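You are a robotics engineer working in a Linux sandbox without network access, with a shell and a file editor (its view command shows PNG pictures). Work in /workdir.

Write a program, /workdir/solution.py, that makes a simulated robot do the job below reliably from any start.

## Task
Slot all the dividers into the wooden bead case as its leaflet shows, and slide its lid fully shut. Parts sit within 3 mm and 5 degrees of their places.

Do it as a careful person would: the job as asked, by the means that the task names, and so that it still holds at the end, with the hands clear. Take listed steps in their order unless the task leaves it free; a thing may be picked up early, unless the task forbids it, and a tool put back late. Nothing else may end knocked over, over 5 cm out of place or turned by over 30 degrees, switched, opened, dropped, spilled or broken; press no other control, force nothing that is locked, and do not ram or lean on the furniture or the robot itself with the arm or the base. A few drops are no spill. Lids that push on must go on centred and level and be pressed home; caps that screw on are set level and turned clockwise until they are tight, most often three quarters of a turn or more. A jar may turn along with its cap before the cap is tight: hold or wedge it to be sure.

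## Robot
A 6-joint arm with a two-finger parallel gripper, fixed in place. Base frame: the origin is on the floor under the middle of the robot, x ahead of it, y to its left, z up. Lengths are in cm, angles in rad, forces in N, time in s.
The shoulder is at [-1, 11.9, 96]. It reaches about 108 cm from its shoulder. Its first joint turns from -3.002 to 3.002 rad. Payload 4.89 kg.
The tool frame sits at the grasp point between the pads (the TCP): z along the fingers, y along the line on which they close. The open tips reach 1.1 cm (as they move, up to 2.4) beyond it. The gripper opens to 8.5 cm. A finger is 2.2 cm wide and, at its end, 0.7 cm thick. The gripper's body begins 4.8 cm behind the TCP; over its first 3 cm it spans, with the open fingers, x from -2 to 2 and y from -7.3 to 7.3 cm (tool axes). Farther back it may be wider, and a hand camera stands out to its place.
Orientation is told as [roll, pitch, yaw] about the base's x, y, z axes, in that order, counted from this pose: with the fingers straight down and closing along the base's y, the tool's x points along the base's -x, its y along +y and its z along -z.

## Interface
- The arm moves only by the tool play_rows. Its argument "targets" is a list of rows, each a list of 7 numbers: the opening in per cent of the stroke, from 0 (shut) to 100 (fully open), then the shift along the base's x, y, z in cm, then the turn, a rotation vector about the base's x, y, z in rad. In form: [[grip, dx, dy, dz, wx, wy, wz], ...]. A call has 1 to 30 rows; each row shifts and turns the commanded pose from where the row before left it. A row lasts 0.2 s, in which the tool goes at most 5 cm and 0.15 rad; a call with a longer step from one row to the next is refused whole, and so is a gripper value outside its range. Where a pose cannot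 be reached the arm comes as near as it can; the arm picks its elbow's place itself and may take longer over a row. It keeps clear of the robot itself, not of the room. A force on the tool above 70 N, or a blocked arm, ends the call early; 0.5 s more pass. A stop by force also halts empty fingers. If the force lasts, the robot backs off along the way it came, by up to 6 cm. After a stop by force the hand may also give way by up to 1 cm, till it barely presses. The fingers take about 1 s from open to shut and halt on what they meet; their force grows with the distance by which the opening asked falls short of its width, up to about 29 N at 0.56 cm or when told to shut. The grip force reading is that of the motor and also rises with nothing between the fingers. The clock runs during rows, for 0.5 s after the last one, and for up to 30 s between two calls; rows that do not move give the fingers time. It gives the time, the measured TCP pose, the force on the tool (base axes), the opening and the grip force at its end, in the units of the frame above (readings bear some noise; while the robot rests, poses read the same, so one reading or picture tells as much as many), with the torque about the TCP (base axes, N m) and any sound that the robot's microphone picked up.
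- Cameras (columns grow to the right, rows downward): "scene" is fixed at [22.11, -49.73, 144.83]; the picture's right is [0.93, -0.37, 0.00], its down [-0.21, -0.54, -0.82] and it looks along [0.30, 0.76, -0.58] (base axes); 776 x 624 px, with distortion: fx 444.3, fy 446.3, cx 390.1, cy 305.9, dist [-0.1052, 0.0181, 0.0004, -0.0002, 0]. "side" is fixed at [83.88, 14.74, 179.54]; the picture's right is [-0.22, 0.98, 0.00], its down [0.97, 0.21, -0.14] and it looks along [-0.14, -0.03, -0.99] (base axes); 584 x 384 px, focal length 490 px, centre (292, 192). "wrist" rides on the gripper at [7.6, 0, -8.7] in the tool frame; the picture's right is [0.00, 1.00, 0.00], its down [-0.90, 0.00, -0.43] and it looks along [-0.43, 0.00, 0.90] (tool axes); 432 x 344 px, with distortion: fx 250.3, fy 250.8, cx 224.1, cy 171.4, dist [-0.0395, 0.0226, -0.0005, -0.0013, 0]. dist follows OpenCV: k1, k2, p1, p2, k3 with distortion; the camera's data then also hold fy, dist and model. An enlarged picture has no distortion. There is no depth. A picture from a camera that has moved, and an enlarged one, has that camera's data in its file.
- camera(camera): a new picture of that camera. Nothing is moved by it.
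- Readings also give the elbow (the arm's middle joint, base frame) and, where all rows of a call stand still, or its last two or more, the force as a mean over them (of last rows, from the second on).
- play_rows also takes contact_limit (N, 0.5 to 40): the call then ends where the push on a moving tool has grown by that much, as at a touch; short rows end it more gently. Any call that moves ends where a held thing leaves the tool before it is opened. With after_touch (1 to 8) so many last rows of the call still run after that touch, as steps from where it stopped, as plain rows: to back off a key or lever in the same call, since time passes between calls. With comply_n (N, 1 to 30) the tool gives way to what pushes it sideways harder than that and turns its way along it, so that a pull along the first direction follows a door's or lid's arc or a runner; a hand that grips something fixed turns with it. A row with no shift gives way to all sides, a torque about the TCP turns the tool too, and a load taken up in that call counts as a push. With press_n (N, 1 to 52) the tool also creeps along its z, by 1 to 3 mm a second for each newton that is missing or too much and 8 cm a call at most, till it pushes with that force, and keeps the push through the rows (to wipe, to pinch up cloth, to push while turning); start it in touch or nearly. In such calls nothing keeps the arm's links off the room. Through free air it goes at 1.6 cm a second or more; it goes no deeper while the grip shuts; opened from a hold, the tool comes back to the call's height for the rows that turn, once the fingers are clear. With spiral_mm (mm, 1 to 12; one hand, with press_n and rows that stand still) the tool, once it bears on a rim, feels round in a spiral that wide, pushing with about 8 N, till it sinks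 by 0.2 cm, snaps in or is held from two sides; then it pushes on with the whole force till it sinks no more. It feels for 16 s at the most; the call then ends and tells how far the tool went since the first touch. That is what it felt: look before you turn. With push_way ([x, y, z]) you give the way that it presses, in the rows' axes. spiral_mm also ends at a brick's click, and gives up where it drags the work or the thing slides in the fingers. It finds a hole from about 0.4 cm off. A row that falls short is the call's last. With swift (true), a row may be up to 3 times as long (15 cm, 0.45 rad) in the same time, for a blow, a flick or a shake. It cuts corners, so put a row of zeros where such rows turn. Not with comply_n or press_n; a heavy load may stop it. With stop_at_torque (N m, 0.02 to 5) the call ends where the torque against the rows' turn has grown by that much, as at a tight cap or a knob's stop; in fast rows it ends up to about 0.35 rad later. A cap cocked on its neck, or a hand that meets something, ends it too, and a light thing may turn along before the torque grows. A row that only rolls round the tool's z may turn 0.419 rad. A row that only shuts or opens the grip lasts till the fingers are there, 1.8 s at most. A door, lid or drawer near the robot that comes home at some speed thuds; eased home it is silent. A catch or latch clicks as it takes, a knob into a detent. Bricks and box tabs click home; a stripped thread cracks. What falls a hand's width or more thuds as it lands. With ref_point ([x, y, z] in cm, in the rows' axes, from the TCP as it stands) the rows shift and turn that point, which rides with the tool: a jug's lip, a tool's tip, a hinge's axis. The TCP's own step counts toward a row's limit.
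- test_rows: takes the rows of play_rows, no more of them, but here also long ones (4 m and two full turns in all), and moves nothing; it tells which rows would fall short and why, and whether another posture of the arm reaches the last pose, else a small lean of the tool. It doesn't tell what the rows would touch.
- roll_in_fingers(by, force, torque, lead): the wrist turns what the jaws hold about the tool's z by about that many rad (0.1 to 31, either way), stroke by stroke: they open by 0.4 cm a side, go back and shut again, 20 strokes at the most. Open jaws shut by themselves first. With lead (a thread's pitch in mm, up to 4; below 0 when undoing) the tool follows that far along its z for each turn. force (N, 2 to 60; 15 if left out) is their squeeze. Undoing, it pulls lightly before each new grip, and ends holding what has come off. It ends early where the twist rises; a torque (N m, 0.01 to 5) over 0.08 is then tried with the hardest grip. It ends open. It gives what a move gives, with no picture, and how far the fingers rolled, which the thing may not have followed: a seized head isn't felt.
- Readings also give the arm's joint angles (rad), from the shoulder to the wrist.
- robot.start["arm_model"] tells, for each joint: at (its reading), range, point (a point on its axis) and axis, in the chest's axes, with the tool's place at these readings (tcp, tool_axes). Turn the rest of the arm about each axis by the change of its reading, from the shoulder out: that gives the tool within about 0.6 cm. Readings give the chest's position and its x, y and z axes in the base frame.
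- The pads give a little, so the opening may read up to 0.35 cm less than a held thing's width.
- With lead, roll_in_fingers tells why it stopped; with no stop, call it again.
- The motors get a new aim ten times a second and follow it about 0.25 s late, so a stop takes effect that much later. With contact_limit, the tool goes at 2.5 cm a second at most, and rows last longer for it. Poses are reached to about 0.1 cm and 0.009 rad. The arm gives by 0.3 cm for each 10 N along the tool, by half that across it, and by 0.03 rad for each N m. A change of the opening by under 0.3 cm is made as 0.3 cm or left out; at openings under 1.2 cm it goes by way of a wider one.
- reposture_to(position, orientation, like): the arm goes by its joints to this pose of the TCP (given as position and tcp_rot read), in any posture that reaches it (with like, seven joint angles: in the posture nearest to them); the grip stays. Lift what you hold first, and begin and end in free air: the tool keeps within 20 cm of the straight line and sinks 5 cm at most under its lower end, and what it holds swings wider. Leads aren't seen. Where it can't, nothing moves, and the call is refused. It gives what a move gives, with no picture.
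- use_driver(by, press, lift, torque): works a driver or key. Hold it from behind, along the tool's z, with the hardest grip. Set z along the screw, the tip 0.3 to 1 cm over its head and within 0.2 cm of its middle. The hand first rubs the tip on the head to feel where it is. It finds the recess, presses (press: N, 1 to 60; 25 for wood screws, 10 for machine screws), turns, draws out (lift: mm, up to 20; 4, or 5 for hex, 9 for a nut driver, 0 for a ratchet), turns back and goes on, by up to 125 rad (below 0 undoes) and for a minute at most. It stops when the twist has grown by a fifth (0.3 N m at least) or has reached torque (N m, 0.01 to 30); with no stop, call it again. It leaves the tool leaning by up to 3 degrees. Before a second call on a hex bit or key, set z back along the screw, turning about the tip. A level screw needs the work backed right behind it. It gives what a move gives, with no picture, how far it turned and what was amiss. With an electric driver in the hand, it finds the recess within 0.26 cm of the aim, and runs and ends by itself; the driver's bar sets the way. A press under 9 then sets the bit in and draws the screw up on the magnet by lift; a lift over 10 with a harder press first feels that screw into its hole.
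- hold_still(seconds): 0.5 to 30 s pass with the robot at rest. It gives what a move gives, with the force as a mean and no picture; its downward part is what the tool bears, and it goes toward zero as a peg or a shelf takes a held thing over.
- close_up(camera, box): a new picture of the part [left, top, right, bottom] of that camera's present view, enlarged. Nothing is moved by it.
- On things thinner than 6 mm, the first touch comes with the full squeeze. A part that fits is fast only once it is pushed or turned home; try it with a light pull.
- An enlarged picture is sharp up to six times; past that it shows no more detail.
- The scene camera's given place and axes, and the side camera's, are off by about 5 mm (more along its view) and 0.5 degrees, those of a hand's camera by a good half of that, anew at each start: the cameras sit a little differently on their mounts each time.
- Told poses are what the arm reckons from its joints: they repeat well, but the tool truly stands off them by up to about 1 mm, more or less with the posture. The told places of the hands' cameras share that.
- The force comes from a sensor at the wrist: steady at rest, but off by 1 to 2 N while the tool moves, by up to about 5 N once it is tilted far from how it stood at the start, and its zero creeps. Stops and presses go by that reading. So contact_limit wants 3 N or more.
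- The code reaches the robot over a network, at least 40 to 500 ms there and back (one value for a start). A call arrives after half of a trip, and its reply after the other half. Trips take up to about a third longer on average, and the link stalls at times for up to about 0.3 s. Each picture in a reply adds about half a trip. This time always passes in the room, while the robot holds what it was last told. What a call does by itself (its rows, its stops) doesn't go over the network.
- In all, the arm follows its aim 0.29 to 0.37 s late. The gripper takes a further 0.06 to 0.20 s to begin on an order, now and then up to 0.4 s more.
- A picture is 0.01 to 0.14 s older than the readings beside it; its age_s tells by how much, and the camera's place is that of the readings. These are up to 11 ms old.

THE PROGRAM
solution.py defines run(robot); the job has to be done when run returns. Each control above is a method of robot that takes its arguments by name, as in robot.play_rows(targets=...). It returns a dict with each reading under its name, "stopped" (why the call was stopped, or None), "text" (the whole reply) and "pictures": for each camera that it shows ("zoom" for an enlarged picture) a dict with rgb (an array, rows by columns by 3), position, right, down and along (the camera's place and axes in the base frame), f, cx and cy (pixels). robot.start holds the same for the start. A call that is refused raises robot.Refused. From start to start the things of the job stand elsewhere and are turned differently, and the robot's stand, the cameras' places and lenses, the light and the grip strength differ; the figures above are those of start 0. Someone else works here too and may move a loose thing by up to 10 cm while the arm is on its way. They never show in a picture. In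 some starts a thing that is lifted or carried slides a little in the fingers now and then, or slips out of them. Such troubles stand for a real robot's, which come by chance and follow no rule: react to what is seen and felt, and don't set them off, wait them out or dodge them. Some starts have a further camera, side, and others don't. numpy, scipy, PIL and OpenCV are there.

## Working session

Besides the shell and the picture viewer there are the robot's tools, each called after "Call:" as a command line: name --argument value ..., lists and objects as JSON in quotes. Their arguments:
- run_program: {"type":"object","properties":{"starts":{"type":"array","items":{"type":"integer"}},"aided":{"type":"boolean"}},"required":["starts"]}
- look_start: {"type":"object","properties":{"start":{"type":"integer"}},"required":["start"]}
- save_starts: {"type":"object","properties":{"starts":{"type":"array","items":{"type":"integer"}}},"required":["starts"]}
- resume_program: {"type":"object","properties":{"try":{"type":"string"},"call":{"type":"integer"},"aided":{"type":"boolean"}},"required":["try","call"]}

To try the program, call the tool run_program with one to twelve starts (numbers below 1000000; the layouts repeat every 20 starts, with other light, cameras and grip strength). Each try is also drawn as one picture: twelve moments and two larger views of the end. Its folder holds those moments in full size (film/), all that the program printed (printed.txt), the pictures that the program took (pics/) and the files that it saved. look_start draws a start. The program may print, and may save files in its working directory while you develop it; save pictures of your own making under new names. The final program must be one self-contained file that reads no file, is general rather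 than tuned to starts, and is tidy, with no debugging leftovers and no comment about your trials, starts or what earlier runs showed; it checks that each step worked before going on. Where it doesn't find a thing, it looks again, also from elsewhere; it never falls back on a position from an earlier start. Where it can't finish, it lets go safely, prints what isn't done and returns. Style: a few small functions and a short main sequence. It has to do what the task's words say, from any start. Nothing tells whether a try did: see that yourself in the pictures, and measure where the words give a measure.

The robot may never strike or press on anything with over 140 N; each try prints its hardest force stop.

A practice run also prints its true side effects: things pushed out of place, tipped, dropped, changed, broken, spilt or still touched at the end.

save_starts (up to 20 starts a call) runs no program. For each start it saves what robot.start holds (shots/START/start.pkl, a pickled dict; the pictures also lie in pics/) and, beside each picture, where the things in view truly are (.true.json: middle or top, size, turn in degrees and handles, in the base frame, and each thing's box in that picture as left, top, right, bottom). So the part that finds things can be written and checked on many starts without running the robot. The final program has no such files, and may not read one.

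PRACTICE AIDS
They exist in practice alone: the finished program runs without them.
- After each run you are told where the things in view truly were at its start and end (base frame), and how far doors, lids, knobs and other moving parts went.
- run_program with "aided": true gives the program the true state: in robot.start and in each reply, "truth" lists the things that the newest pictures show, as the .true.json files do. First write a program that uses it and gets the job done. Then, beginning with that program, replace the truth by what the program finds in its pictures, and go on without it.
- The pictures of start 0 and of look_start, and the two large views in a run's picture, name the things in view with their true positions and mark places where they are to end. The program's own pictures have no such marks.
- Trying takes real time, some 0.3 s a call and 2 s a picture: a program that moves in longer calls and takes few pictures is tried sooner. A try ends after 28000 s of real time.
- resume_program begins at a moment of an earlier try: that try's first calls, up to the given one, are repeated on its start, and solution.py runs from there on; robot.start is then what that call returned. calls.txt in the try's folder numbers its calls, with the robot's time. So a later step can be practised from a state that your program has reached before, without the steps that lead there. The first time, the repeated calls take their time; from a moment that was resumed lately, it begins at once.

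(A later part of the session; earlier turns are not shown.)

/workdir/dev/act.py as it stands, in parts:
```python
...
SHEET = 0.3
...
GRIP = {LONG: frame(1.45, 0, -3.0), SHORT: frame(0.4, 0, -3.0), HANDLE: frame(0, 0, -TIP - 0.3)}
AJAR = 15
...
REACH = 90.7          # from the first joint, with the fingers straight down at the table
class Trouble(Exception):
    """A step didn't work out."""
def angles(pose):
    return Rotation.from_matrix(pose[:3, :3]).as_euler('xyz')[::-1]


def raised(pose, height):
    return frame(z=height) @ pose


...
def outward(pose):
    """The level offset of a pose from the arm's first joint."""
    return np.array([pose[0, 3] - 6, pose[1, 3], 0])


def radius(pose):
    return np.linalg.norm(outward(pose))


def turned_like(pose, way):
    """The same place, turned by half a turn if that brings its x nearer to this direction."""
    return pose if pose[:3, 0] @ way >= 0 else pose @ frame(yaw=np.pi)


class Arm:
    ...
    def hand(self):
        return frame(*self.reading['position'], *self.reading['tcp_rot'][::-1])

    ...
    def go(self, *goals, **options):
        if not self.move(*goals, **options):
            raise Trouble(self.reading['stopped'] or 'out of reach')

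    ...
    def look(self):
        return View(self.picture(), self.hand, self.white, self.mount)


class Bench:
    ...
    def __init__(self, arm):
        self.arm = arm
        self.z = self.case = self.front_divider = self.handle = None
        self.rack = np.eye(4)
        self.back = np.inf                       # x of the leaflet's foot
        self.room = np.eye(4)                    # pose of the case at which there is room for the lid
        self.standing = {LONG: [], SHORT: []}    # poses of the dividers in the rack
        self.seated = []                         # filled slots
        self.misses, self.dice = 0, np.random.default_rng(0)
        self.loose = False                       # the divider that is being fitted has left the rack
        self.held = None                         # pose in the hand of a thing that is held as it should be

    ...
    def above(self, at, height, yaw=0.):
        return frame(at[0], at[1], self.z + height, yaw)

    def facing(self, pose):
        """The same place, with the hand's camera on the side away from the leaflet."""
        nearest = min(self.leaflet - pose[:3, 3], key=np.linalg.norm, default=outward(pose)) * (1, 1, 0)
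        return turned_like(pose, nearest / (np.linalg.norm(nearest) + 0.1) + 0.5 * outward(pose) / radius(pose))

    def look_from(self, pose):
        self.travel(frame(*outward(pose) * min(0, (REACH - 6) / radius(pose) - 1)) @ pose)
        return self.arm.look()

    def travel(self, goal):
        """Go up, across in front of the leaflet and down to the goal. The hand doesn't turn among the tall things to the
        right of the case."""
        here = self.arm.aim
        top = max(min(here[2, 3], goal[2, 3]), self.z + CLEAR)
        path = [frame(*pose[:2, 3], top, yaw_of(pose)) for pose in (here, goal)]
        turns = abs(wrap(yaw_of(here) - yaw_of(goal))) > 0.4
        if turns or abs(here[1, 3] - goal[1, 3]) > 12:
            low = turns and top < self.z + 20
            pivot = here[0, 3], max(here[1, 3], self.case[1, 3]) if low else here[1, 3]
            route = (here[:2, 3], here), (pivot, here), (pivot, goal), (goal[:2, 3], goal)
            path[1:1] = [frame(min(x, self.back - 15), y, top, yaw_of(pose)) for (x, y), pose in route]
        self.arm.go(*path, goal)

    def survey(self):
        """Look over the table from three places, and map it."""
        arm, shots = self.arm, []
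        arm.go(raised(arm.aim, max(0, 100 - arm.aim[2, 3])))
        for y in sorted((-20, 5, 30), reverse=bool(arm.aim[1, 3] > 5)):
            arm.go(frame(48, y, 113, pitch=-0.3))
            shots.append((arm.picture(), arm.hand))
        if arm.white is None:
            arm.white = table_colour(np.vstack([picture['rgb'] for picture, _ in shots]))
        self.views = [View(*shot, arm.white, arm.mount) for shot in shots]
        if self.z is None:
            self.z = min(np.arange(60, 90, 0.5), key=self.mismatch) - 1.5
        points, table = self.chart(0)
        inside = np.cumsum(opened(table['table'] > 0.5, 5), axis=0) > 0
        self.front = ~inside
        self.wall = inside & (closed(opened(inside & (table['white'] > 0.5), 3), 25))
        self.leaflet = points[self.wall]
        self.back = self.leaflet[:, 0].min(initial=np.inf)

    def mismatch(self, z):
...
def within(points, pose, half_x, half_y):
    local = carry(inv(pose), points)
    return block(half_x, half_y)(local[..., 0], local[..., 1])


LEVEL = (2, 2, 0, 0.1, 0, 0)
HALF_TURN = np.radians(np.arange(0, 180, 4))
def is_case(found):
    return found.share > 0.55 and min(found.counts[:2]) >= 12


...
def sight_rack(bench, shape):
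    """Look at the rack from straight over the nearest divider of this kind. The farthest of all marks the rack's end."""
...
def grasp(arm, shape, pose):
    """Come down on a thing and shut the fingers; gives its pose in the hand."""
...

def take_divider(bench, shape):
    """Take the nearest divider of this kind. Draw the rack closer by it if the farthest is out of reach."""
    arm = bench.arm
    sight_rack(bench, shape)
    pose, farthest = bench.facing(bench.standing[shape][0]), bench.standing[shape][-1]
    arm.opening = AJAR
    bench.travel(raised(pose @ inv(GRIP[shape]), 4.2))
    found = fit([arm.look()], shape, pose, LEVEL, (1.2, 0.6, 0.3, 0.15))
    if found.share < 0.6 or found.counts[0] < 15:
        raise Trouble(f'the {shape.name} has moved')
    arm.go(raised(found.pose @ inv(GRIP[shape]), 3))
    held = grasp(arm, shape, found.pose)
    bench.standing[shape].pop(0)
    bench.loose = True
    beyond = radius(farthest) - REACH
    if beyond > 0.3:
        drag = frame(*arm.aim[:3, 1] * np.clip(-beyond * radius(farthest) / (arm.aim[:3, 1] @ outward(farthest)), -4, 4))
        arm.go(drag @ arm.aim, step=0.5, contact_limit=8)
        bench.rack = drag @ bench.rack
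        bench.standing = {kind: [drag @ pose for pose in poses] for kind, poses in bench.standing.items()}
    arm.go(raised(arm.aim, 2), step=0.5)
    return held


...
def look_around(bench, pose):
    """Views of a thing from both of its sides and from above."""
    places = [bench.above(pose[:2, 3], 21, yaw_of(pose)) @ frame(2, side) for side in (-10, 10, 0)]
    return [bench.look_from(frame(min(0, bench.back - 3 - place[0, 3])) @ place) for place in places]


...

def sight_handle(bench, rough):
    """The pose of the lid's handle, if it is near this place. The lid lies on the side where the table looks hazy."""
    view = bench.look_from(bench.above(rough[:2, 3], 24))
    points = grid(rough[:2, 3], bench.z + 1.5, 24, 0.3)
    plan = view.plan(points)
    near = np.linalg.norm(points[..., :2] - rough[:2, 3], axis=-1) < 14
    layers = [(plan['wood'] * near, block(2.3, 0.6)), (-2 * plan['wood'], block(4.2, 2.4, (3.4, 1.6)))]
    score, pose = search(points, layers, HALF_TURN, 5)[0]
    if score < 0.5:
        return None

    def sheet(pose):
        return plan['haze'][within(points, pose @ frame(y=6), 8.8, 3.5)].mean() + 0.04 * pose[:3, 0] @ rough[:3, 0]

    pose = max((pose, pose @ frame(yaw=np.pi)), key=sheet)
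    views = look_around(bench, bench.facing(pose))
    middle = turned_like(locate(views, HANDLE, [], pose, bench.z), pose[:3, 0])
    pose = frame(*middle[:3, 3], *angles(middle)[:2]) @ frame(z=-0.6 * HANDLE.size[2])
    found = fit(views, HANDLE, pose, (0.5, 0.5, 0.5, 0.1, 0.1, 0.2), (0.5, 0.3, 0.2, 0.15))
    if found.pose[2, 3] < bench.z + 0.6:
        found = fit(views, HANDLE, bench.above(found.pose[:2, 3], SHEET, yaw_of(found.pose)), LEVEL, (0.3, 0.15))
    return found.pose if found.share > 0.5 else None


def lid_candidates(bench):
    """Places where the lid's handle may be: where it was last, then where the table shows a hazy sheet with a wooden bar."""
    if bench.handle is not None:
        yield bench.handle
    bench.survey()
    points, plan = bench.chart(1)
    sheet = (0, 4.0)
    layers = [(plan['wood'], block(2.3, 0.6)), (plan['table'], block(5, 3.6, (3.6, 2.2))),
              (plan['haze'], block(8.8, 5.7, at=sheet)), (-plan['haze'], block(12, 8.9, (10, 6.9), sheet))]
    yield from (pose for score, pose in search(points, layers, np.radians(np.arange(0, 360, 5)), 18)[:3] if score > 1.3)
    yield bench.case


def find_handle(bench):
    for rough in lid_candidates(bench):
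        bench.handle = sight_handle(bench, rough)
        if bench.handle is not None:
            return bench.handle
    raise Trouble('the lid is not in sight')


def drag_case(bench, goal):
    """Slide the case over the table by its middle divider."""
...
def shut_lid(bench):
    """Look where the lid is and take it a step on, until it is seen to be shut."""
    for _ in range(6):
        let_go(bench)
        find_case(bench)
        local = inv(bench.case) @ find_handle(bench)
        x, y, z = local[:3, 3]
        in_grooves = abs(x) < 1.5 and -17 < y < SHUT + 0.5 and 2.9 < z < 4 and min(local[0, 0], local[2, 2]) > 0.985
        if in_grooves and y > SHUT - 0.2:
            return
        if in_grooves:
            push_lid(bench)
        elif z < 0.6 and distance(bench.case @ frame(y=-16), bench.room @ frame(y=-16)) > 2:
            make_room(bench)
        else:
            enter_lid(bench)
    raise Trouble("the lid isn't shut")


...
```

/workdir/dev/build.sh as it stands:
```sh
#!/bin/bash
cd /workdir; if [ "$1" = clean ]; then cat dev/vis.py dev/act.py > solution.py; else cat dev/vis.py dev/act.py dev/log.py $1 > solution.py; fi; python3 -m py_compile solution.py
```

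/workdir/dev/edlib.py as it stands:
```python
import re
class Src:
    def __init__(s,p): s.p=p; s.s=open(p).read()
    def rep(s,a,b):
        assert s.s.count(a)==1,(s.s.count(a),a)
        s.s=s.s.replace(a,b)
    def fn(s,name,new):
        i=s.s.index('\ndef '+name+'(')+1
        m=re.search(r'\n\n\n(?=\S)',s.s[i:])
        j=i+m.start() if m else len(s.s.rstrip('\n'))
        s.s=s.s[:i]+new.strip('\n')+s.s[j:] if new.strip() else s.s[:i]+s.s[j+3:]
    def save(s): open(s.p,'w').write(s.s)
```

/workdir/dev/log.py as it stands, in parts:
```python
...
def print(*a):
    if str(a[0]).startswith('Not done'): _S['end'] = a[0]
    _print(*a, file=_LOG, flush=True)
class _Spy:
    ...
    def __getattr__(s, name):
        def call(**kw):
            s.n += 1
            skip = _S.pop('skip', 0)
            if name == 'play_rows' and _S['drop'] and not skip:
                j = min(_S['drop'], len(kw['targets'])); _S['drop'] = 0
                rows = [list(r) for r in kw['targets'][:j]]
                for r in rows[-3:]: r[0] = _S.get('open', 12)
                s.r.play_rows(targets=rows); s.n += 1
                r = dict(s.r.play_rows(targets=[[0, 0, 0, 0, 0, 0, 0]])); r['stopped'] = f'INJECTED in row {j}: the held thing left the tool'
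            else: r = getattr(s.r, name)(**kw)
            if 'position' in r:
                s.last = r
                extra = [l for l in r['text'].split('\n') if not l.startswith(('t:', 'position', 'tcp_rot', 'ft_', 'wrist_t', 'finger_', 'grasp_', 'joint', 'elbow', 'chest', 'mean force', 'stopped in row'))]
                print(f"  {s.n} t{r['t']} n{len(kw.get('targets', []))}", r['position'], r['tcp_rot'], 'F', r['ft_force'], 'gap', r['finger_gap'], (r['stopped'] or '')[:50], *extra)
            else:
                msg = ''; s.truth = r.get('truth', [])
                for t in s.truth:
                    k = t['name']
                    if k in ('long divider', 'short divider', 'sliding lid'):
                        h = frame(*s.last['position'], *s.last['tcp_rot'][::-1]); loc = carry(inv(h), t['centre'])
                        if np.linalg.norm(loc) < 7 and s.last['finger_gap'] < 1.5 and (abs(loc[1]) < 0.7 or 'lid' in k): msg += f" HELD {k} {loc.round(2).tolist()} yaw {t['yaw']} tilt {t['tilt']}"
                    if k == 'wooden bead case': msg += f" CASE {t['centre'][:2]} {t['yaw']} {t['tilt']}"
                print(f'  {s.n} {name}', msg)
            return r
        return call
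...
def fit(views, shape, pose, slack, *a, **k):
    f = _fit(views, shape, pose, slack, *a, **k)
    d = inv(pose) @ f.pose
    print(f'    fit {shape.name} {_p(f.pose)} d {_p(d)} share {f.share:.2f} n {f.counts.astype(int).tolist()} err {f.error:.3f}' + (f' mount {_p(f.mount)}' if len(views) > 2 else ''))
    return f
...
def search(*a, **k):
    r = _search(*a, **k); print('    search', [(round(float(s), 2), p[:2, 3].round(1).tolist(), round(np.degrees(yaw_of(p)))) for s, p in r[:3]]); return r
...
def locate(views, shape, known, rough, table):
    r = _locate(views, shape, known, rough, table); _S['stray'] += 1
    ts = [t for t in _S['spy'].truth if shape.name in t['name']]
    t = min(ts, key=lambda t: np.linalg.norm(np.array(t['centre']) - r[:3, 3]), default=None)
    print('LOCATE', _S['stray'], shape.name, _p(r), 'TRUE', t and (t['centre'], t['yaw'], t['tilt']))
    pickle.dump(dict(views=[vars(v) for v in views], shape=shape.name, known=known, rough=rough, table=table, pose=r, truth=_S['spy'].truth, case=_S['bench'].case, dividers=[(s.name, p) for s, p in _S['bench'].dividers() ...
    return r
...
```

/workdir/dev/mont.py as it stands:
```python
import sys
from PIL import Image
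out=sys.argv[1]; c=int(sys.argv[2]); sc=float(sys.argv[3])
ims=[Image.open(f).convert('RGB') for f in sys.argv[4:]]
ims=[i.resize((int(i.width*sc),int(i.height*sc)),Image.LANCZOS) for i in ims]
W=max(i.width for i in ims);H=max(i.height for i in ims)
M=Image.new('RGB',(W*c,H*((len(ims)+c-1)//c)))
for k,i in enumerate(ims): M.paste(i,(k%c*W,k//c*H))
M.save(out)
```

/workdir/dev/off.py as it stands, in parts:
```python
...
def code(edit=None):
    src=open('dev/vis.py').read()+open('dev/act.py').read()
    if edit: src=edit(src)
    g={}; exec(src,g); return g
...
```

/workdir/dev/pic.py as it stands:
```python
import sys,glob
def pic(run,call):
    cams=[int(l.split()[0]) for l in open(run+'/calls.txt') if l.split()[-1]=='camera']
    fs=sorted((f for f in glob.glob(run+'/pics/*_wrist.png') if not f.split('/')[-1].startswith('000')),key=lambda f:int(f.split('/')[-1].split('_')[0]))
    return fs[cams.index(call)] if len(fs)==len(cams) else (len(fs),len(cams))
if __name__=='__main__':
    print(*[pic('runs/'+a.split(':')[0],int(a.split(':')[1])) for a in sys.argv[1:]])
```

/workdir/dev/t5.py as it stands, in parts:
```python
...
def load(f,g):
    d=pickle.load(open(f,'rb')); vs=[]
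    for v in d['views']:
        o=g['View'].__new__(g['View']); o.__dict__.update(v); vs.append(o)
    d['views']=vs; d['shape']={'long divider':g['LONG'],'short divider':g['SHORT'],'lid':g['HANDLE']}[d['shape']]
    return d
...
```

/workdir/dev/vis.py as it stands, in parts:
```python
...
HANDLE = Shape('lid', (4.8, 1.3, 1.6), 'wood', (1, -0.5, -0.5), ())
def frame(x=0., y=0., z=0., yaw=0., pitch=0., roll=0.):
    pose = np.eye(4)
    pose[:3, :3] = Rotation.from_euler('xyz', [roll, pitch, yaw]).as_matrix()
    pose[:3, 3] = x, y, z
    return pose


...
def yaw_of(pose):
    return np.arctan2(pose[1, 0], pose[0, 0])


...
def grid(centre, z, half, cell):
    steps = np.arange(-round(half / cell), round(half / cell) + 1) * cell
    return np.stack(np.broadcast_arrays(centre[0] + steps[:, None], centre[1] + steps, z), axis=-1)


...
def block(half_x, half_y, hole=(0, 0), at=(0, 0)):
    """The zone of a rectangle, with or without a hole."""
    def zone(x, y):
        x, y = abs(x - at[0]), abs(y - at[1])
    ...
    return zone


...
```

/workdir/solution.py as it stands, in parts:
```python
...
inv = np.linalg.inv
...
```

```bash
cd /workdir; cp dev/act.py dev/act_v4.py; cat > /tmp/e1.py <<'EOF'
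import sys; sys.path.insert(0,'dev')
from edlib import Src
s=Src('dev/act.py')
s.fn('sight_handle','''
def sight_handle(bench, rough):
    """The pose of the lid's handle, if it is near this place. A lid on the table lies on the side where that looks hazy."""
    view = bench.look_from(bench.above(rough[:2, 3], 24))
    points = grid(rough[:2, 3], bench.z + 1.5, 24, 0.3)
    plan = view.plan(points)
    near = np.linalg.norm(points[..., :2] - rough[:2, 3], axis=-1) < 14
    layers = [(plan['wood'] * near, block(2.3, 0.6)), (-2 * plan['wood'], block(4.2, 2.4, (3.4, 1.6)))]
    score, pose = search(points, layers, HALF_TURN, 5)[0]
    if score < 0.5:
        return None

    def haze(pose):
        return plan['haze'][within(points, pose @ frame(y=6), 8.8, 3.5)].mean() + 0.04 * pose[:3, 0] @ rough[:3, 0]

    views = look_around(bench, bench.facing(pose))
    middle = turned_like(locate(views, HANDLE, [], pose, bench.z), rough[:3, 0])
    pose = frame(*middle[:3, 3], *angles(middle)[:2]) @ frame(z=-0.6 * HANDLE.size[2])
    found = fit(views, HANDLE, pose, (0.5, 0.5, 0.5, 0.1, 0.1, 0.2), (0.5, 0.3, 0.2, 0.15))
    if found.pose[2, 3] < bench.z + 0.6:
        flat = bench.above(found.pose[:2, 3], SHEET, yaw_of(found.pose))
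        found = fit(views, HANDLE, max((flat, flat @ frame(yaw=np.pi)), key=haze), LEVEL, (0.3, 0.15))
    is_wall = within(found.pose[:3, 3], bench.case, 10.2, 6.9) and found.pose[2, 3] < bench.z + 3.1
    return found.pose if found.share > 0.6 and not is_wall else None
''')
s.rep('''    yield bench.case

''','''    yield bench.case if bench.handle is None else bench.above(bench.case[:2, 3], 0, yaw_of(bench.handle))

''')
s.fn('find_handle','''
def find_handle(bench):
    for rough in lid_candidates(bench):
        handle = sight_handle(bench, rough)
        if handle is not None:
            bench.handle = handle
            return handle
    raise Trouble('the lid is not in sight')
''')
s.rep("min(local[0, 0], local[2, 2]) > 0.985","min(abs(local[0, 0]), local[2, 2]) > 0.985")
s.rep("frame(min(x, self.back - 15), y, top, yaw_of(pose))","frame(np.clip(x, self.edge + 15, self.back - 15), y, top, yaw_of(pose))")
s.rep("        self.back = np.inf                       # x of the leaflet's foot\n","        self.edge, self.back = -np.inf, np.inf   # x of the table's front and of the leaflet's foot\n")
s.rep("        self.back = self.leaflet[:, 0].min(initial=np.inf)\n","        self.edge, self.back = (points[mask][:, 0].min(initial=np.inf) for mask in (inside, self.wall))\n")
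s.rep("found.share < 0.6 or found.counts[0] < 15","found.share < 0.5 or found.counts[0] < 15")
s.rep("min(found.counts[:2]) >= 12","min(found.counts[:2]) >= 8 and found.counts.sum() >= 40")
s.save()
s=Src('dev/log.py')
s.rep("""                print(f'  {s.n} {name}', msg)
""","""                    if k not in ('long divider', 'short divider', 'sliding lid', 'wooden bead case'):
                        now = np.r_[t['centre'], t['yaw'] / 5, t.get('tilt', 0) / 5]; old = _S.setdefault('T' + k, (now, s.n))
                        if np.abs(now - old[0]).max() > 0.12: print('MOVED', k, (now - old[0]).round(2).tolist(), 'since', old[1])
                        _S['T' + k] = (now, s.n)
                print(f'  {s.n} {name}', msg)
""")
s.save()
EOF
python3 /tmp/e1.py; python3 - <<'EOF'
import json,glob
for f in sorted(glob.glob('/workdir/shots/9/pics/*wrist.true.json')+glob.glob('/workdir/shots/9/*scene*.true.json')+glob.glob('/workdir/shots/9/pics/*scene*.true.json'))[:2]:
    print(f); 
    d=json.load(open(f))
    for t in (d if isinstance(d,list) else d.get('things',d)): print({k:v for k,v in t.items() if k not in('box',)})
EOF
grep -h "fit case" runs/018*/log.txt runs/020*/log.txt | python3 -c "
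import sys,re
import numpy as np
R=[]
for l in sys.stdin:
    m=re.search(r'share ([0-9.]+) n (\[[^]]*\])',l); R.append((float(m[1]),*eval(m[2])))
R=np.array(R); print(len(R)); 
k=R[(R[:,0]>0.55)&(R[:,1:3].min(1)<16)]; print(k)
print(np.sort(R[:,1:].sum(1))[:20])
"
```

```text
/workdir/shots/9/pics/000_scene.true.json
{'name': 'wooden bead case', 'centre': [70.3, -6.6, 76.1], 'size': [19.8, 13.2, 4.2], 'yaw': 51.0, 'tilt': 0, 'foot_top_z': [74.0, 78.2]}
{'name': 'long divider', 'centre': [69.1, 19.2, 76.0], 'size': [17.9, 0.3, 2.8], 'yaw': -91.0, 'tilt': 0, 'foot_top_z': [74.6, 77.4]}
{'name': 'long divider', 'centre': [78.1, 19.1, 76.0], 'size': [17.9, 0.3, 2.8], 'yaw': -91.0, 'tilt': 0, 'foot_top_z': [74.6, 77.4]}
{'name': 'short divider', 'centre': [63.1, 19.3, 76.0], 'size': [11.9, 0.3, 2.8], 'yaw': -91.0, 'tilt': 0, 'foot_top_z': [74.6, 77.4]}
{'name': 'short divider', 'centre': [66.1, 19.2, 76.0], 'size': [11.9, 0.3, 2.8], 'yaw': -91.0, 'tilt': 0, 'foot_top_z': [74.6, 77.4]}
{'name': 'short divider', 'centre': [72.1, 19.1, 76.0], 'size': [11.9, 0.3, 2.8], 'yaw': -91.0, 'tilt': 0, 'foot_top_z': [74.6, 77.4]}
{'name': 'short divider', 'centre': [75.1, 19.1, 76.0], 'size': [11.9, 0.3, 2.8], 'yaw': -91.0, 'tilt': 0, 'foot_top_z': [74.6, 77.4]}
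{'name': 'short divider', 'centre': [81.1, 19.0, 76.0], 'size': [11.9, 0.3, 2.8], 'yaw': -91.0, 'tilt': 0, 'foot_top_z': [74.6, 77.4]}
{'name': 'sliding lid', 'centre': [66.9, -29.4, 74.9], 'size': [18.8, 12.6, 1.9], 'yaw': -171.0, 'tilt': 0, 'foot_top_z': [74.0, 75.9]}
{'name': 'pink melon bead', 'centre': [65.1, -56.0, 75.8], 'size': [2.2, 2.2, 1.7], 'yaw': -90.0, 'tilt': 0, 'foot_top_z': [75.0, 76.7]}
{'name': 'gold spacer bead', 'centre': [70.3, -56.0, 75.4], 'size': [1.4, 1.4, 0.8], 'yaw': -90.0, 'tilt': 0, 'foot_top_z': [75.0, 75.8]}
{'name': 'pin board', 'centre': [72.9, -56.0, 74.7], 'size': [4.0, 20.0, 1.5], 'yaw': -90.0, 'tilt': 0, 'foot_top_z': [74.0, 75.5]}
{'name': 'purple round bead', 'centre': [75.5, -56.0, 75.7], 'size': [1.7, 1.7, 1.4], 'yaw': -90.0, 'tilt': 0, 'foot_top_z': [75.0, 76.4]}
{'name': 'sample stand', 'centre': [82.1, -45.5, 82.3], 'size': [7.0, 7.0, 16.7], 'yaw': -70.0, 'tilt': 0, 'foot_top_z': [74.0, 90.7]}
{'name': 'end knob', 'centre': [64.1, -69.0, 74.8], 'size': [1.4, 1.4, 1.5], 'yaw': 90.0, 'tilt': 0, 'foot_top_z': [74.0, 75.5]}
{'name': 'yellow round bead', 'centre': [80.7, -56.0, 75.7], 'size': [1.7, 1.7, 1.4], 'yaw': -90.0, 'tilt': 0, 'foot_top_z': [75.0, 76.4]}
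/workdir/shots/9/pics/000_wrist.true.json
{'name': 'wooden bead case', 'centre': [70.3, -6.6, 76.1], 'size': [19.8, 13.2, 4.2], 'yaw': 51.0, 'tilt': 0, 'foot_top_z': [74.0, 78.2]}
{'name': 'long divider', 'centre': [69.1, 19.2, 76.0], 'size': [17.9, 0.3, 2.8], 'yaw': -91.0, 'tilt': 0, 'foot_top_z': [74.6, 77.4]}
{'name': 'long divider', 'centre': [78.1, 19.1, 76.0], 'size': [17.9, 0.3, 2.8], 'yaw': -91.0, 'tilt': 0, 'foot_top_z': [74.6, 77.4]}
{'name': 'short divider', 'centre': [63.1, 19.3, 76.0], 'size': [11.9, 0.3, 2.8], 'yaw': -91.0, 'tilt': 0, 'foot_top_z': [74.6, 77.4]}
{'name': 'short divider', 'centre': [66.1, 19.2, 76.0], 'size': [11.9, 0.3, 2.8], 'yaw': -91.0, 'tilt': 0, 'foot_top_z': [74.6, 77.4]}
{'name': 'short divider', 'centre': [72.1, 19.1, 76.0], 'size': [11.9, 0.3, 2.8], 'yaw': -91.0, 'tilt': 0, 'foot_top_z': [74.6, 77.4]}
{'name': 'short divider', 'centre': [75.1, 19.1, 76.0], 'size': [11.9, 0.3, 2.8], 'yaw': -91.0, 'tilt': 0, 'foot_top_z': [74.6, 77.4]}
{'name': 'short divider', 'centre': [81.1, 19.0, 76.0], 'size': [11.9, 0.3, 2.8], 'yaw': -91.0, 'tilt': 0, 'foot_top_z': [74.6, 77.4]}
{'name': 'sliding lid', 'centre': [66.9, -29.4, 74.9], 'size': [18.8, 12.6, 1.9], 'yaw': -171.0, 'tilt': 0, 'foot_top_z': [74.0, 75.9]}
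{'name': 'pink melon bead', 'centre': [65.1, -56.0, 75.8], 'size': [2.2, 2.2, 1.7], 'yaw': -90.0, 'tilt': 0, 'foot_top_z': [75.0, 76.7]}
{'name': 'gold spacer bead', 'centre': [70.3, -56.0, 75.4], 'size': [1.4, 1.4, 0.8], 'yaw': -90.0, 'tilt': 0, 'foot_top_z': [75.0, 75.8]}
{'name': 'pin board', 'centre': [72.9, -56.0, 74.7], 'size': [4.0, 20.0, 1.5], 'yaw': -90.0, 'tilt': 0, 'foot_top_z': [74.0, 75.5]}
{'name': 'purple round bead', 'centre': [75.5, -56.0, 75.7], 'size': [1.7, 1.7, 1.4], 'yaw': -90.0, 'tilt': 0, 'foot_top_z': [75.0, 76.4]}
{'name': 'sample stand', 'centre': [82.1, -45.5, 82.3], 'size': [7.0, 7.0, 16.7], 'yaw': -70.0, 'tilt': 0, 'foot_top_z': [74.0, 90.7]}
{'name': 'end knob', 'centre': [64.1, -69.0, 74.8], 'size': [1.4, 1.4, 1.5], 'yaw': 90.0, 'tilt': 0, 'foot_top_z': [74.0, 75.5]}
{'name': 'yellow round bead', 'centre': [80.7, -56.0, 75.7], 'size': [1.7, 1.7, 1.4], 'yaw': -90.0, 'tilt': 0, 'foot_top_z': [75.0, 76.4]}
428
[[ 0.67  9.   89.   26.  ]]
[ 0.  4.  4.  5.  6.  7.  7. 59. 60. 67. 68. 69. 69. 70. 70. 73. 74. 74.
 74. 75.]
```

```bash
cd /workdir; cat > /tmp/e2.py <<'EOF'
import sys; sys.path.insert(0,'dev')
from edlib import Src
s=Src('dev/act.py')
s.fn('take_divider','''
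def draw_rack(bench, last):
    """Slide the rack a little by the divider in the fingers, if the last one is out of reach or hard by the leaflet."""
    arm = bench.arm
    across = arm.aim[:3, 1] * -np.sign(arm.aim[:3, 1] @ outward(last))
    to_leaflet = np.linalg.norm((bench.leaflet - last[:3, 3])[:, :2], axis=1).min(initial=np.inf)
    length = min(max((REACH - radius(last)) * radius(last) / (across @ outward(last)), 4.6 - to_leaflet), bench.rack_play)
    if length > 0.3:
        drag = frame(*length * across)
        bench.rack, bench.rack_play = drag @ bench.rack, bench.rack_play - length
        bench.standing = {kind: [drag @ pose for pose in poses] for kind, poses in bench.standing.items()}
        arm.go(drag @ arm.aim, step=0.5, contact_limit=8)


def take_divider(bench, shape):
    """Take the nearest divider of this kind from the rack; gives its pose in the hand."""
    arm = bench.arm
    sight_rack(bench, shape)
    pose = bench.facing(bench.standing[shape][0])
    arm.opening = AJAR
    bench.travel(raised(pose @ inv(GRIP[shape]), 4.2))
    found = fit([arm.look()], shape, pose, LEVEL, (1.2, 0.6, 0.3, 0.15))
    if found.share < 0.5 or found.counts[0] < 15:
        raise Trouble(f'the {shape.name} has moved')
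    arm.go(raised(found.pose @ inv(GRIP[shape]), 3))
    held = grasp(arm, shape, found.pose)
    bench.standing[shape].pop(0)
    bench.loose = True
    if bench.standing[shape]:
        draw_rack(bench, bench.standing[shape][-1])
    arm.go(raised(arm.aim, 2), step=0.5)
    return held
''')
s.rep("        self.rack = np.eye(4)\n","        self.rack, self.rack_play = np.eye(4), 4.4   # the rack's pose, and how far it may still be moved\n")
s.save()
EOF
python3 /tmp/e2.py; dev/build.sh clean; cp solution.py dev/clean_v1.py; python3 - <<'EOF'
import json,glob,numpy as np
# needed drag per layout
for k in range(20):
    T={}
    for f in glob.glob(f'/workdir/shots/{k}/pics/*.true.json'):
        d=json.load(open(f))
        for t in (d if isinstance(d,list) else d.get('things',d)): T[(t['name'],tuple(t['centre']))]=t
    dv=[t for t in T.values() if 'divider' in t['name'] and 'rack' not in t['name']]
    far=max(dv,key=lambda t:np.hypot(t['centre'][0]-6,t['centre'][1]))
    lf=[t for t in T.values() if 'leaflet' in t['name']]
    print(k,len(dv),far['centre'][:2],far['yaw'],round(np.hypot(far['centre'][0]-6,far['centre'][1]),1),[(t['centre'],t['size'],t['yaw']) for t in lf])
EOF
```

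```text
0 7 [95.5, 25.5] -108.0 93.1 []
1 7 [82.7, 41.9] -80.0 87.4 []
2 7 [82.9, 32.2] -95.0 83.4 []
3 7 [73.1, 33.8] -81.0 75.1 [([89.1, 10.0, 88.9], [42.0, 10.5, 29.8], -90.0)]
4 7 [82.2, 26.1] -101.0 80.5 []
5 7 [86.9, 30.4] -90.0 86.4 []
6 7 [87.2, 16.5] -114.0 82.9 []
7 7 [85.1, 36.3] -81.0 87.0 [([83.2, 2.2, 88.9], [42.0, 10.5, 29.8], -90.0)]
8 7 [72.5, 16.0] -102.0 68.4 []
9 7 [81.1, 19.0] -91.0 77.5 []
10 7 [77.8, 33.0] -76.0 79.0 [([89.2, 10.0, 88.9], [42.0, 10.5, 29.8], -90.0)]
11 7 [85.6, 39.1] -93.0 88.7 []
12 7 [72.8, 27.1] -109.0 72.1 []
13 7 [77.1, 38.1] -64.0 80.7 [([82.7, 1.1, 88.9], [42.0, 10.5, 29.8], -90.0)]
14 7 [69.9, 29.7] -95.0 70.5 []
15 7 [83.5, 34.0] -91.0 84.6 []
16 7 [71.4, 26.5] -101.0 70.6 []
17 7 [64.6, 37.2] -61.0 69.4 [([83.2, 17.4, 88.9], [42.0, 10.5, 29.8], -92.0)]
18 7 [81.5, 26.6] -83.0 80.0 []
19 7 [94.7, 31.1] -92.0 94.0 []
```

Call:
run_program --starts '[120,129,135,139]'

```text
start 120: the program ran to its end; ended at 811 s after 341 calls; force stops 0; side effects: none; picture: runs/021_start120/film.png
truly, at the start (base frame, cm): wooden bead case middle [75.5, 5.4, 76.1], turned 88.0 degrees; long divider middle [84.1, 29.2, 76.0], turned -108.0 degrees; long divider middle [92.7, 26.4, 76.0], turned -108.0 degrees; short divider middle [78.4, 31.0, 76.0], turned -108.0 degrees; short divider middle [81.2, 30.1, 76.0], turned -108.0 degrees; short divider middle [87.0, 28.2, 76.0], turned -108.0 degrees; short divider middle [89.8, 27.3, 76.0], turned -108.0 degrees; short divider middle [95.5, 25.5, 76.0], turned -108.0 degrees; sliding lid middle [72.4, -14.7, 74.9], turned -5.0 degrees
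truly, at the end (base frame, cm): wooden bead case middle [67.1, 7.4, 76.1], turned 89.0 degrees; long divider middle [65.2, 7.5, 75.8], turned 89.0 degrees; long divider middle [69.0, 7.4, 75.8], turned 89.0 degrees; short divider middle [67.0, 1.6, 75.8], turned -1.0 degrees; short divider middle [67.2, 13.2, 75.8], turned -2.0 degrees; short divider middle [67.0, 4.6, 75.8], turned -2.0 degrees; short divider middle [67.2, 10.3, 75.8], turned -2.0 degrees; short divider middle [67.1, 7.5, 75.8], turned -1.0 degrees; sliding lid middle [67.4, 7.4, 78.2], turned 89.0 degrees; case leaflet middle [95.1, -5.2, 88.9], turned -88.0 degrees; divider rack middle [84.4, 29.1, 74.8], turned -107.0 degrees

start 129: the program ran to its end; ended at 424 s after 204 calls; force stops 0; side effects: none; picture: runs/021_start129/film.png
truly, at the start (base frame, cm): wooden bead case middle [70.3, -6.6, 76.1], turned 51.0 degrees; long divider middle [69.1, 19.2, 76.0], turned -91.0 degrees; long divider middle [78.1, 19.1, 76.0], turned -91.0 degrees; short divider middle [63.1, 19.3, 76.0], turned -91.0 degrees; short divider middle [66.1, 19.2, 76.0], turned -91.0 degrees; short divider middle [72.1, 19.1, 76.0], turned -91.0 degrees; short divider middle [75.1, 19.1, 76.0], turned -91.0 degrees; short divider middle [81.1, 19.0, 76.0], turned -91.0 degrees; sliding lid middle [66.9, -29.4, 74.9], turned -171.0 degrees; pink melon bead middle [65.1, -56.0, 75.8], turned -90.0 degrees; sample stand middle [82.1, -45.5, 82.3], turned -70.0 degrees; gold spacer bead middle [70.3, -56.0, 75.4], turned -90.0 degrees
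truly, at the end (base frame, cm): wooden bead case middle [70.4, -6.6, 76.1], turned 50.0 degrees; long divider middle [63.3, 7.4, 74.4], turned -139.0 degrees; long divider middle [78.1, 19.1, 76.0], turned -91.0 degrees; short divider middle [63.1, 19.3, 76.0], turned -91.0 degrees; short divider middle [66.1, 19.2, 76.0], turned -91.0 degrees; short divider middle [72.1, 19.1, 76.0], turned -91.0 degrees; short divider middle [75.1, 19.1, 76.0], turned -91.0 degrees; short divider middle [81.1, 19.0, 76.0], turned -91.0 degrees; sliding lid middle [66.9, -29.4, 74.9], turned -171.0 degrees; divider rack middle [72.1, 19.1, 74.8], turned -91.0 degrees; case leaflet middle [91.3, 1.4, 88.9], turned -88.0 degrees
Not done: 7 dividers aren't in, and the lid isn't shut (the long divider has slipped out of the fingers).

start 135: the program ran to its end; ended at 811 s after 416 calls; force stops 0; side effects: none; picture: runs/021_start135/film.png
truly, at the start (base frame, cm): wooden bead case middle [61.7, 9.2, 76.1], turned -158.0 degrees; long divider middle [71.4, 34.2, 76.0], turned -91.0 degrees; long divider middle [80.4, 34.1, 76.0], turned -91.0 degrees; short divider middle [65.4, 34.3, 76.0], turned -91.0 degrees; short divider middle [68.4, 34.3, 76.0], turned -91.0 degrees; short divider middle [74.4, 34.2, 76.0], turned -91.0 degrees; short divider middle [77.4, 34.1, 76.0], turned -91.0 degrees; short divider middle [83.4, 34.1, 76.0], turned -91.0 degrees; sliding lid middle [62.8, -12.1, 74.9], turned 12.0 degrees; case leaflet middle [83.0, 1.0, 88.9], turned -83.0 degrees; sample stand middle [77.1, -30.5, 82.3], turned -70.0 degrees; pink melon bead middle [60.1, -41.0, 75.8], turned -90.0 degrees; gold spacer bead middle [65.3, -41.0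, 75.4], turned -90.0 degrees; purple round bead middle [70.5, -41.0, 75.7], turned -90.0 degrees; pin board middle [67.9, -41.0, 74.7], turned -90.0 degrees
truly, at the end (base frame, cm): wooden bead case middle [61.7, 8.7, 76.1], turned -158.0 degrees; long divider middle [62.5, 7.0, 75.8], turned 22.0 degrees; long divider middle [61.0, 10.5, 75.8], turned 22.0 degrees; short divider middle [67.2, 10.9, 75.8], turned -68.0 degrees; short divider middle [56.4, 6.6, 75.8], turned -68.0 degrees; short divider middle [64.4, 9.8, 75.8], turned -69.0 degrees; short divider middle [59.0, 7.7, 75.8], turned -68.0 degrees; short divider middle [61.7, 8.7, 75.8], turned -68.0 degrees; sliding lid middle [61.7, 9.0, 78.2], turned -158.0 degrees; case leaflet middle [84.6, 1.5, 88.9], turned -87.0 degrees; divider rack middle [74.8, 34.2, 74.8], turned -93.0 degrees

start 139: the program ran to its end; ended at 677 s after 318 calls; force stops 0; side effects: none; picture: runs/021_start139/film.png
truly, at the start (base frame, cm): wooden bead case middle [79.3, 10.5, 76.1], turned -20.0 degrees; long divider middle [82.7, 31.4, 76.0], turned -92.0 degrees; long divider middle [91.7, 31.1, 76.0], turned -92.0 degrees; short divider middle [76.7, 31.6, 76.0], turned -92.0 degrees; short divider middle [79.7, 31.5, 76.0], turned -92.0 degrees; short divider middle [85.7, 31.3, 76.0], turned -92.0 degrees; short divider middle [88.7, 31.2, 76.0], turned -92.0 degrees; short divider middle [94.7, 31.0, 76.0], turned -92.0 degrees; sliding lid middle [85.3, -7.4, 74.9], turned 1.0 degrees
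truly, at the end (base frame, cm): wooden bead case middle [78.9, 11.3, 76.1], turned -20.0 degrees; long divider middle [79.6, 13.1, 75.8], turned 160.0 degrees; long divider middle [78.3, 9.5, 75.8], turned 160.0 degrees; short divider middle [73.4, 13.3, 75.8], turned -110.0 degrees; short divider middle [84.4, 9.3, 75.8], turned -110.0 degrees; short divider middle [76.2, 12.3, 75.8], turned -110.0 degrees; short divider middle [81.7, 10.3, 75.8], turned -110.0 degrees; short divider middle [78.9, 11.3, 75.8], turned 70.0 degrees; sliding lid middle [78.8, 11.0, 78.2], turned -20.0 degrees; case leaflet middle [104.2, 10.0, 88.9], turned -90.0 degrees; divider rack middle [82.6, 31.4, 74.8], turned -92.0 degrees; sample stand middle [92.1, -30.5, 82.3], turned -70.0 degrees
```

```bash
cd /workdir; ls runs/021_start129 | head; ls runs/021_start129/pics | wc -l; sed -n 1,210p runs/021_start129/calls.txt | cut -c1-150 | head -120
```

```text
calls.txt
film
film.png
pics
printed.txt
solution.py
104
1 1.8 s play_rows
2 3.3 s play_rows
3 3.4 s camera
4 5.7 s play_rows
5 5.8 s camera
6 8.1 s play_rows
7 8.2 s camera
8 17.6 s play_rows
9 17.6 s camera
10 19.4 s play_rows
11 26.2 s play_rows
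12 28.5 s play_rows
13 30.1 s play_rows
14 30.1 s camera
15 32.9 s play_rows
16 32.9 s camera
17 35.7 s play_rows
18 35.7 s camera
19 38.5 s play_rows
20 38.6 s camera
21 40.2 s play_rows
22 43.0 s play_rows
23 43.0 s camera
24 45.4 s play_rows
25 45.5 s camera
26 47.9 s play_rows
27 48.0 s camera
28 52.6 s play_rows
29 52.6 s camera
30 61.9 s play_rows
31 62.0 s camera
32 73.1 s play_rows
33 73.2 s camera
34 74.1 s play_rows
35 76.3 s play_rows
36 77.8 s play_rows
37 79.5 s play_rows
38 83.5 s play_rows
39 83.5 s camera
40 85.8 s play_rows
41 88.4 s play_rows
42 88.5 s camera
43 89.6 s play_rows
44 89.7 s camera
45 91.0 s play_rows
46 96.4 s play_rows
47 101.3 s play_rows
48 102.2 s play_rows
49 103.5 s play_rows
50 105.1 s play_rows
51 110.4 s play_rows
52 110.5 s camera
53 115.5 s play_rows
54 115.6 s camera
55 117.5 s play_rows
56 117.6 s camera
57 119.0 s play_rows
58 119.0 s camera
59 122.5 s play_rows
60 128.4 s play_rows
61 129.7 s play_rows
62 131.5 s play_rows
63 138.9 s play_rows
64 139.8 s play_rows
65 141.7 s play_rows
66 143.2 s play_rows
67 146.7 s play_rows
68 151.1 s play_rows
69 151.1 s camera
70 153.3 s play_rows
71 155.8 s play_rows
72 155.9 s camera
73 157.1 s play_rows
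74 159.6 s play_rows
75 161.1 s play_rows
76 162.2 s play_rows
77 164.8 s play_rows
78 164.9 s camera
79 166.0 s play_rows
80 168.0 s play_rows
81 169.3 s play_rows
82 170.4 s play_rows
83 173.6 s play_rows
84 175.5 s play_rows
85 178.4 s play_rows
86 178.5 s camera
87 180.8 s play_rows
88 183.9 s play_rows
89 186.1 s play_rows
90 189.2 s play_rows
91 189.2 s camera
92 191.4 s play_rows
93 194.6 s play_rows
94 196.7 s play_rows
95 199.7 s play_rows
96 199.7 s camera
97 201.9 s play_rows
98 205.1 s play_rows
99 207.2 s play_rows
100 210.1 s play_rows
101 210.2 s camera
102 212.4 s play_rows
103 215.6 s play_rows
104 217.7 s play_rows
105 220.7 s play_rows
106 220.7 s camera
107 222.9 s play_rows
108 226.1 s play_rows
109 228.2 s play_rows
110 231.1 s play_rows
111 231.2 s camera
112 233.4 s play_rows
113 236.5 s play_rows
114 238.7 s play_rows
115 241.6 s play_rows
116 241.7 s camera
117 243.9 s play_rows
118 247.1 s play_rows
119 249.2 s play_rows
120 252.2 s play_rows
```

View /workdir/runs/021_start129/film.png

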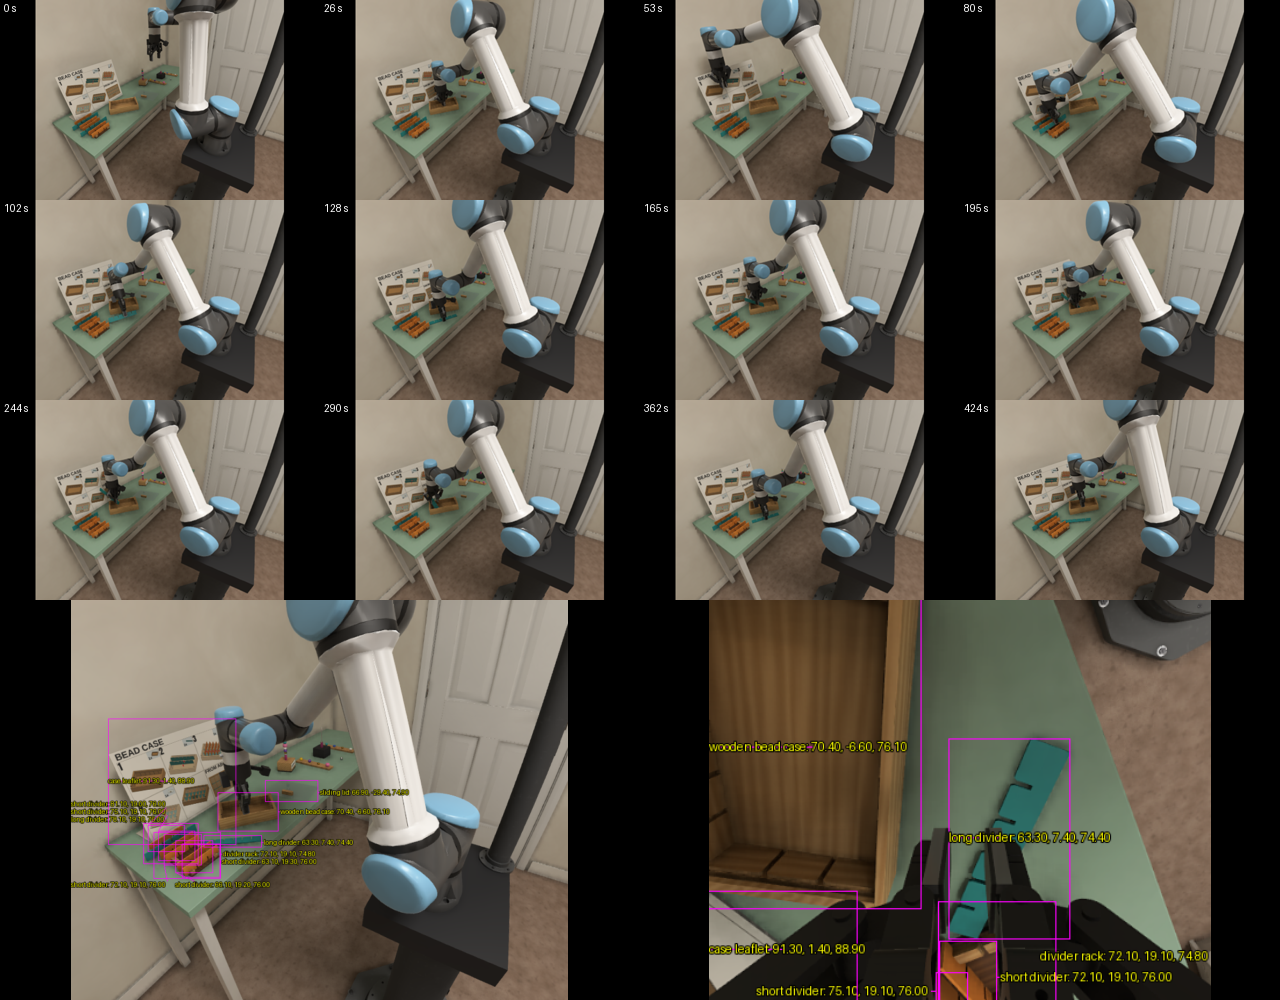

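```bash
cd /workdir; python3 dev/mont.py /tmp/m.png 4 0.75 $(python3 dev/pic.py 021_start129:{42,44,52,58,69,72,78,86,91,96,101,106}); sed -n 120,210p runs/021_start129/calls.txt | awk '{printf "%s:%s%s ",$1,$2,($4=="camera"?"C":"")}'; ls runs/021_start129/film
```

```text
120:252.2 121:252.2C 122:254.5 123:257.6 124:259.8 125:262.7 126:262.8C 127:265.1 128:268.4 129:268.4C 130:269.6 131:272.4 132:273.7 133:275.0 134:276.5 135:278.4 136:278.5C 137:281.8 138:281.9C 139:284.2 140:284.3C 141:285.8 142:285.8C 143:289.6 144:293.0 145:294.5 146:296.1 147:298.0 148:301.3 149:301.4C 150:304.9 151:304.9C 152:308.1 153:308.1C 154:309.5 155:309.6C 156:313.9 157:319.1 158:320.4 159:322.2 160:327.6 161:333.1 162:334.0 163:335.3 164:336.9 165:338.6 166:343.3 167:343.4C 168:348.6 169:348.7C 170:350.6 171:350.7C 172:352.1 173:352.1C 174:355.6 175:361.5 176:362.9 177:364.6 178:372.2 179:373.4 180:374.7 181:378.2 182:382.6 183:382.6C 184:384.9 185:387.5 186:387.5C 187:388.9 188:391.4 189:392.8 190:393.9 191:396.4 192:396.5C 193:398.4 194:400.3 195:401.6 196:402.7 197:405.9 198:407.8 199:413.1 200:417.8 201:418.7 202:419.8 203:421.6 204:423.7 00_0s.png
01_26s.png
02_53s.png
03_80s.png
04_102s.png
05_128s.png
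06_165s.png
07_195s.png
08_244s.png
09_290s.png
10_362s.png
11_424s.png
```

View /tmp/m.png

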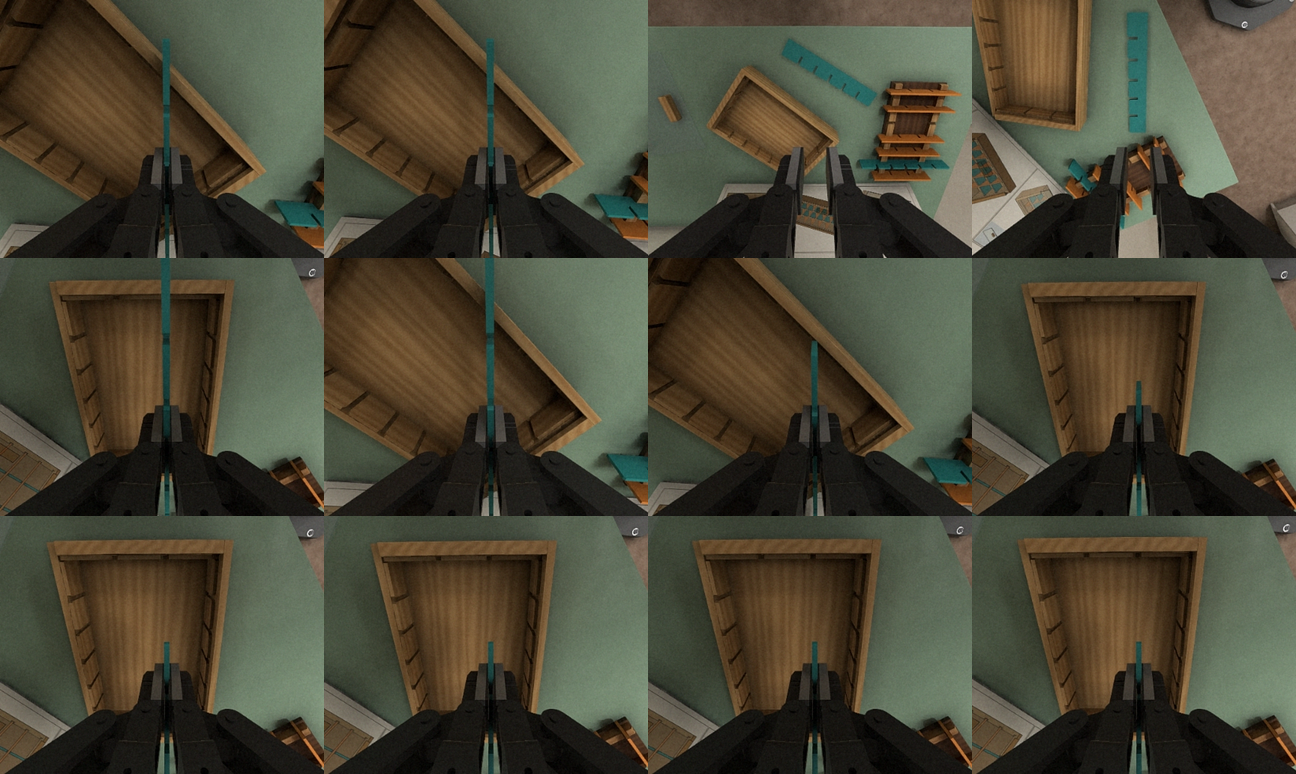

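```bash
cd /workdir; python3 - <<'EOF'
from PIL import Image
import sys; sys.path.insert(0,'dev')
from pic import pic
ims=[Image.open(pic('runs/021_start129',44)).crop((190,30,260,230)).resize((280,800),Image.LANCZOS)]
import glob
for r in ('021_start120','021_start135','021_start139'):
    cams=[int(l.split()[0]) for l in open('runs/'+r+'/calls.txt') if l.split()[-1]=='camera']
    c=[c for c in cams if c>=43][0]
    print(r,cams[:20])
    ims.append(Image.open(pic('runs/'+r,cams[15])).crop((190,30,260,230)).resize((280,800),Image.LANCZOS))
o=Image.new('RGB',(280*len(ims),800))
for i,m in enumerate(ims): o.paste(m,(280*i,0))
o.save('/tmp/m.png')
EOF
grep -h "^NOTCH.*\[" runs/01[5-9]*/log.txt runs/020*/log.txt | awk '{print $2,$NF}' | sort | uniq -c | awk '{printf "%s %s x%s; ",$2,$3,$1}'
```

```text
021_start120 [3, 5, 7, 9, 14, 16, 18, 20, 23, 25, 27, 29, 31, 33, 40, 43, 45, 47, 52, 63]
021_start135 [3, 5, 7, 9, 14, 16, 18, 20, 23, 25, 27, 30, 32, 34, 42, 44, 46, 48, 54, 57]
021_start139 [3, 5, 7, 9, 14, 16, 18, 20, 23, 25, 27, 29, 31, 33, 40, 43, 45, 47, 52, 67]
long 0.0 x14; long 0.01 x2; long 0.02 x1; long 0.21 x1; long 0.23 x1; long 0.24 x1; long 0.26 x1; long 0.27 x2; long 0.28 x2; long 0.29 x4; long 0.3 x4; long 0.31 x5; long 0.32 x5; long 0.33 x4; long 0.34 x1; long 0.35 x2; long 0.36 x3; long 0.37 x2; long 0.41 x3; long 0.42 x1; long 0.44 x1; short 0.0 x98; 
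```

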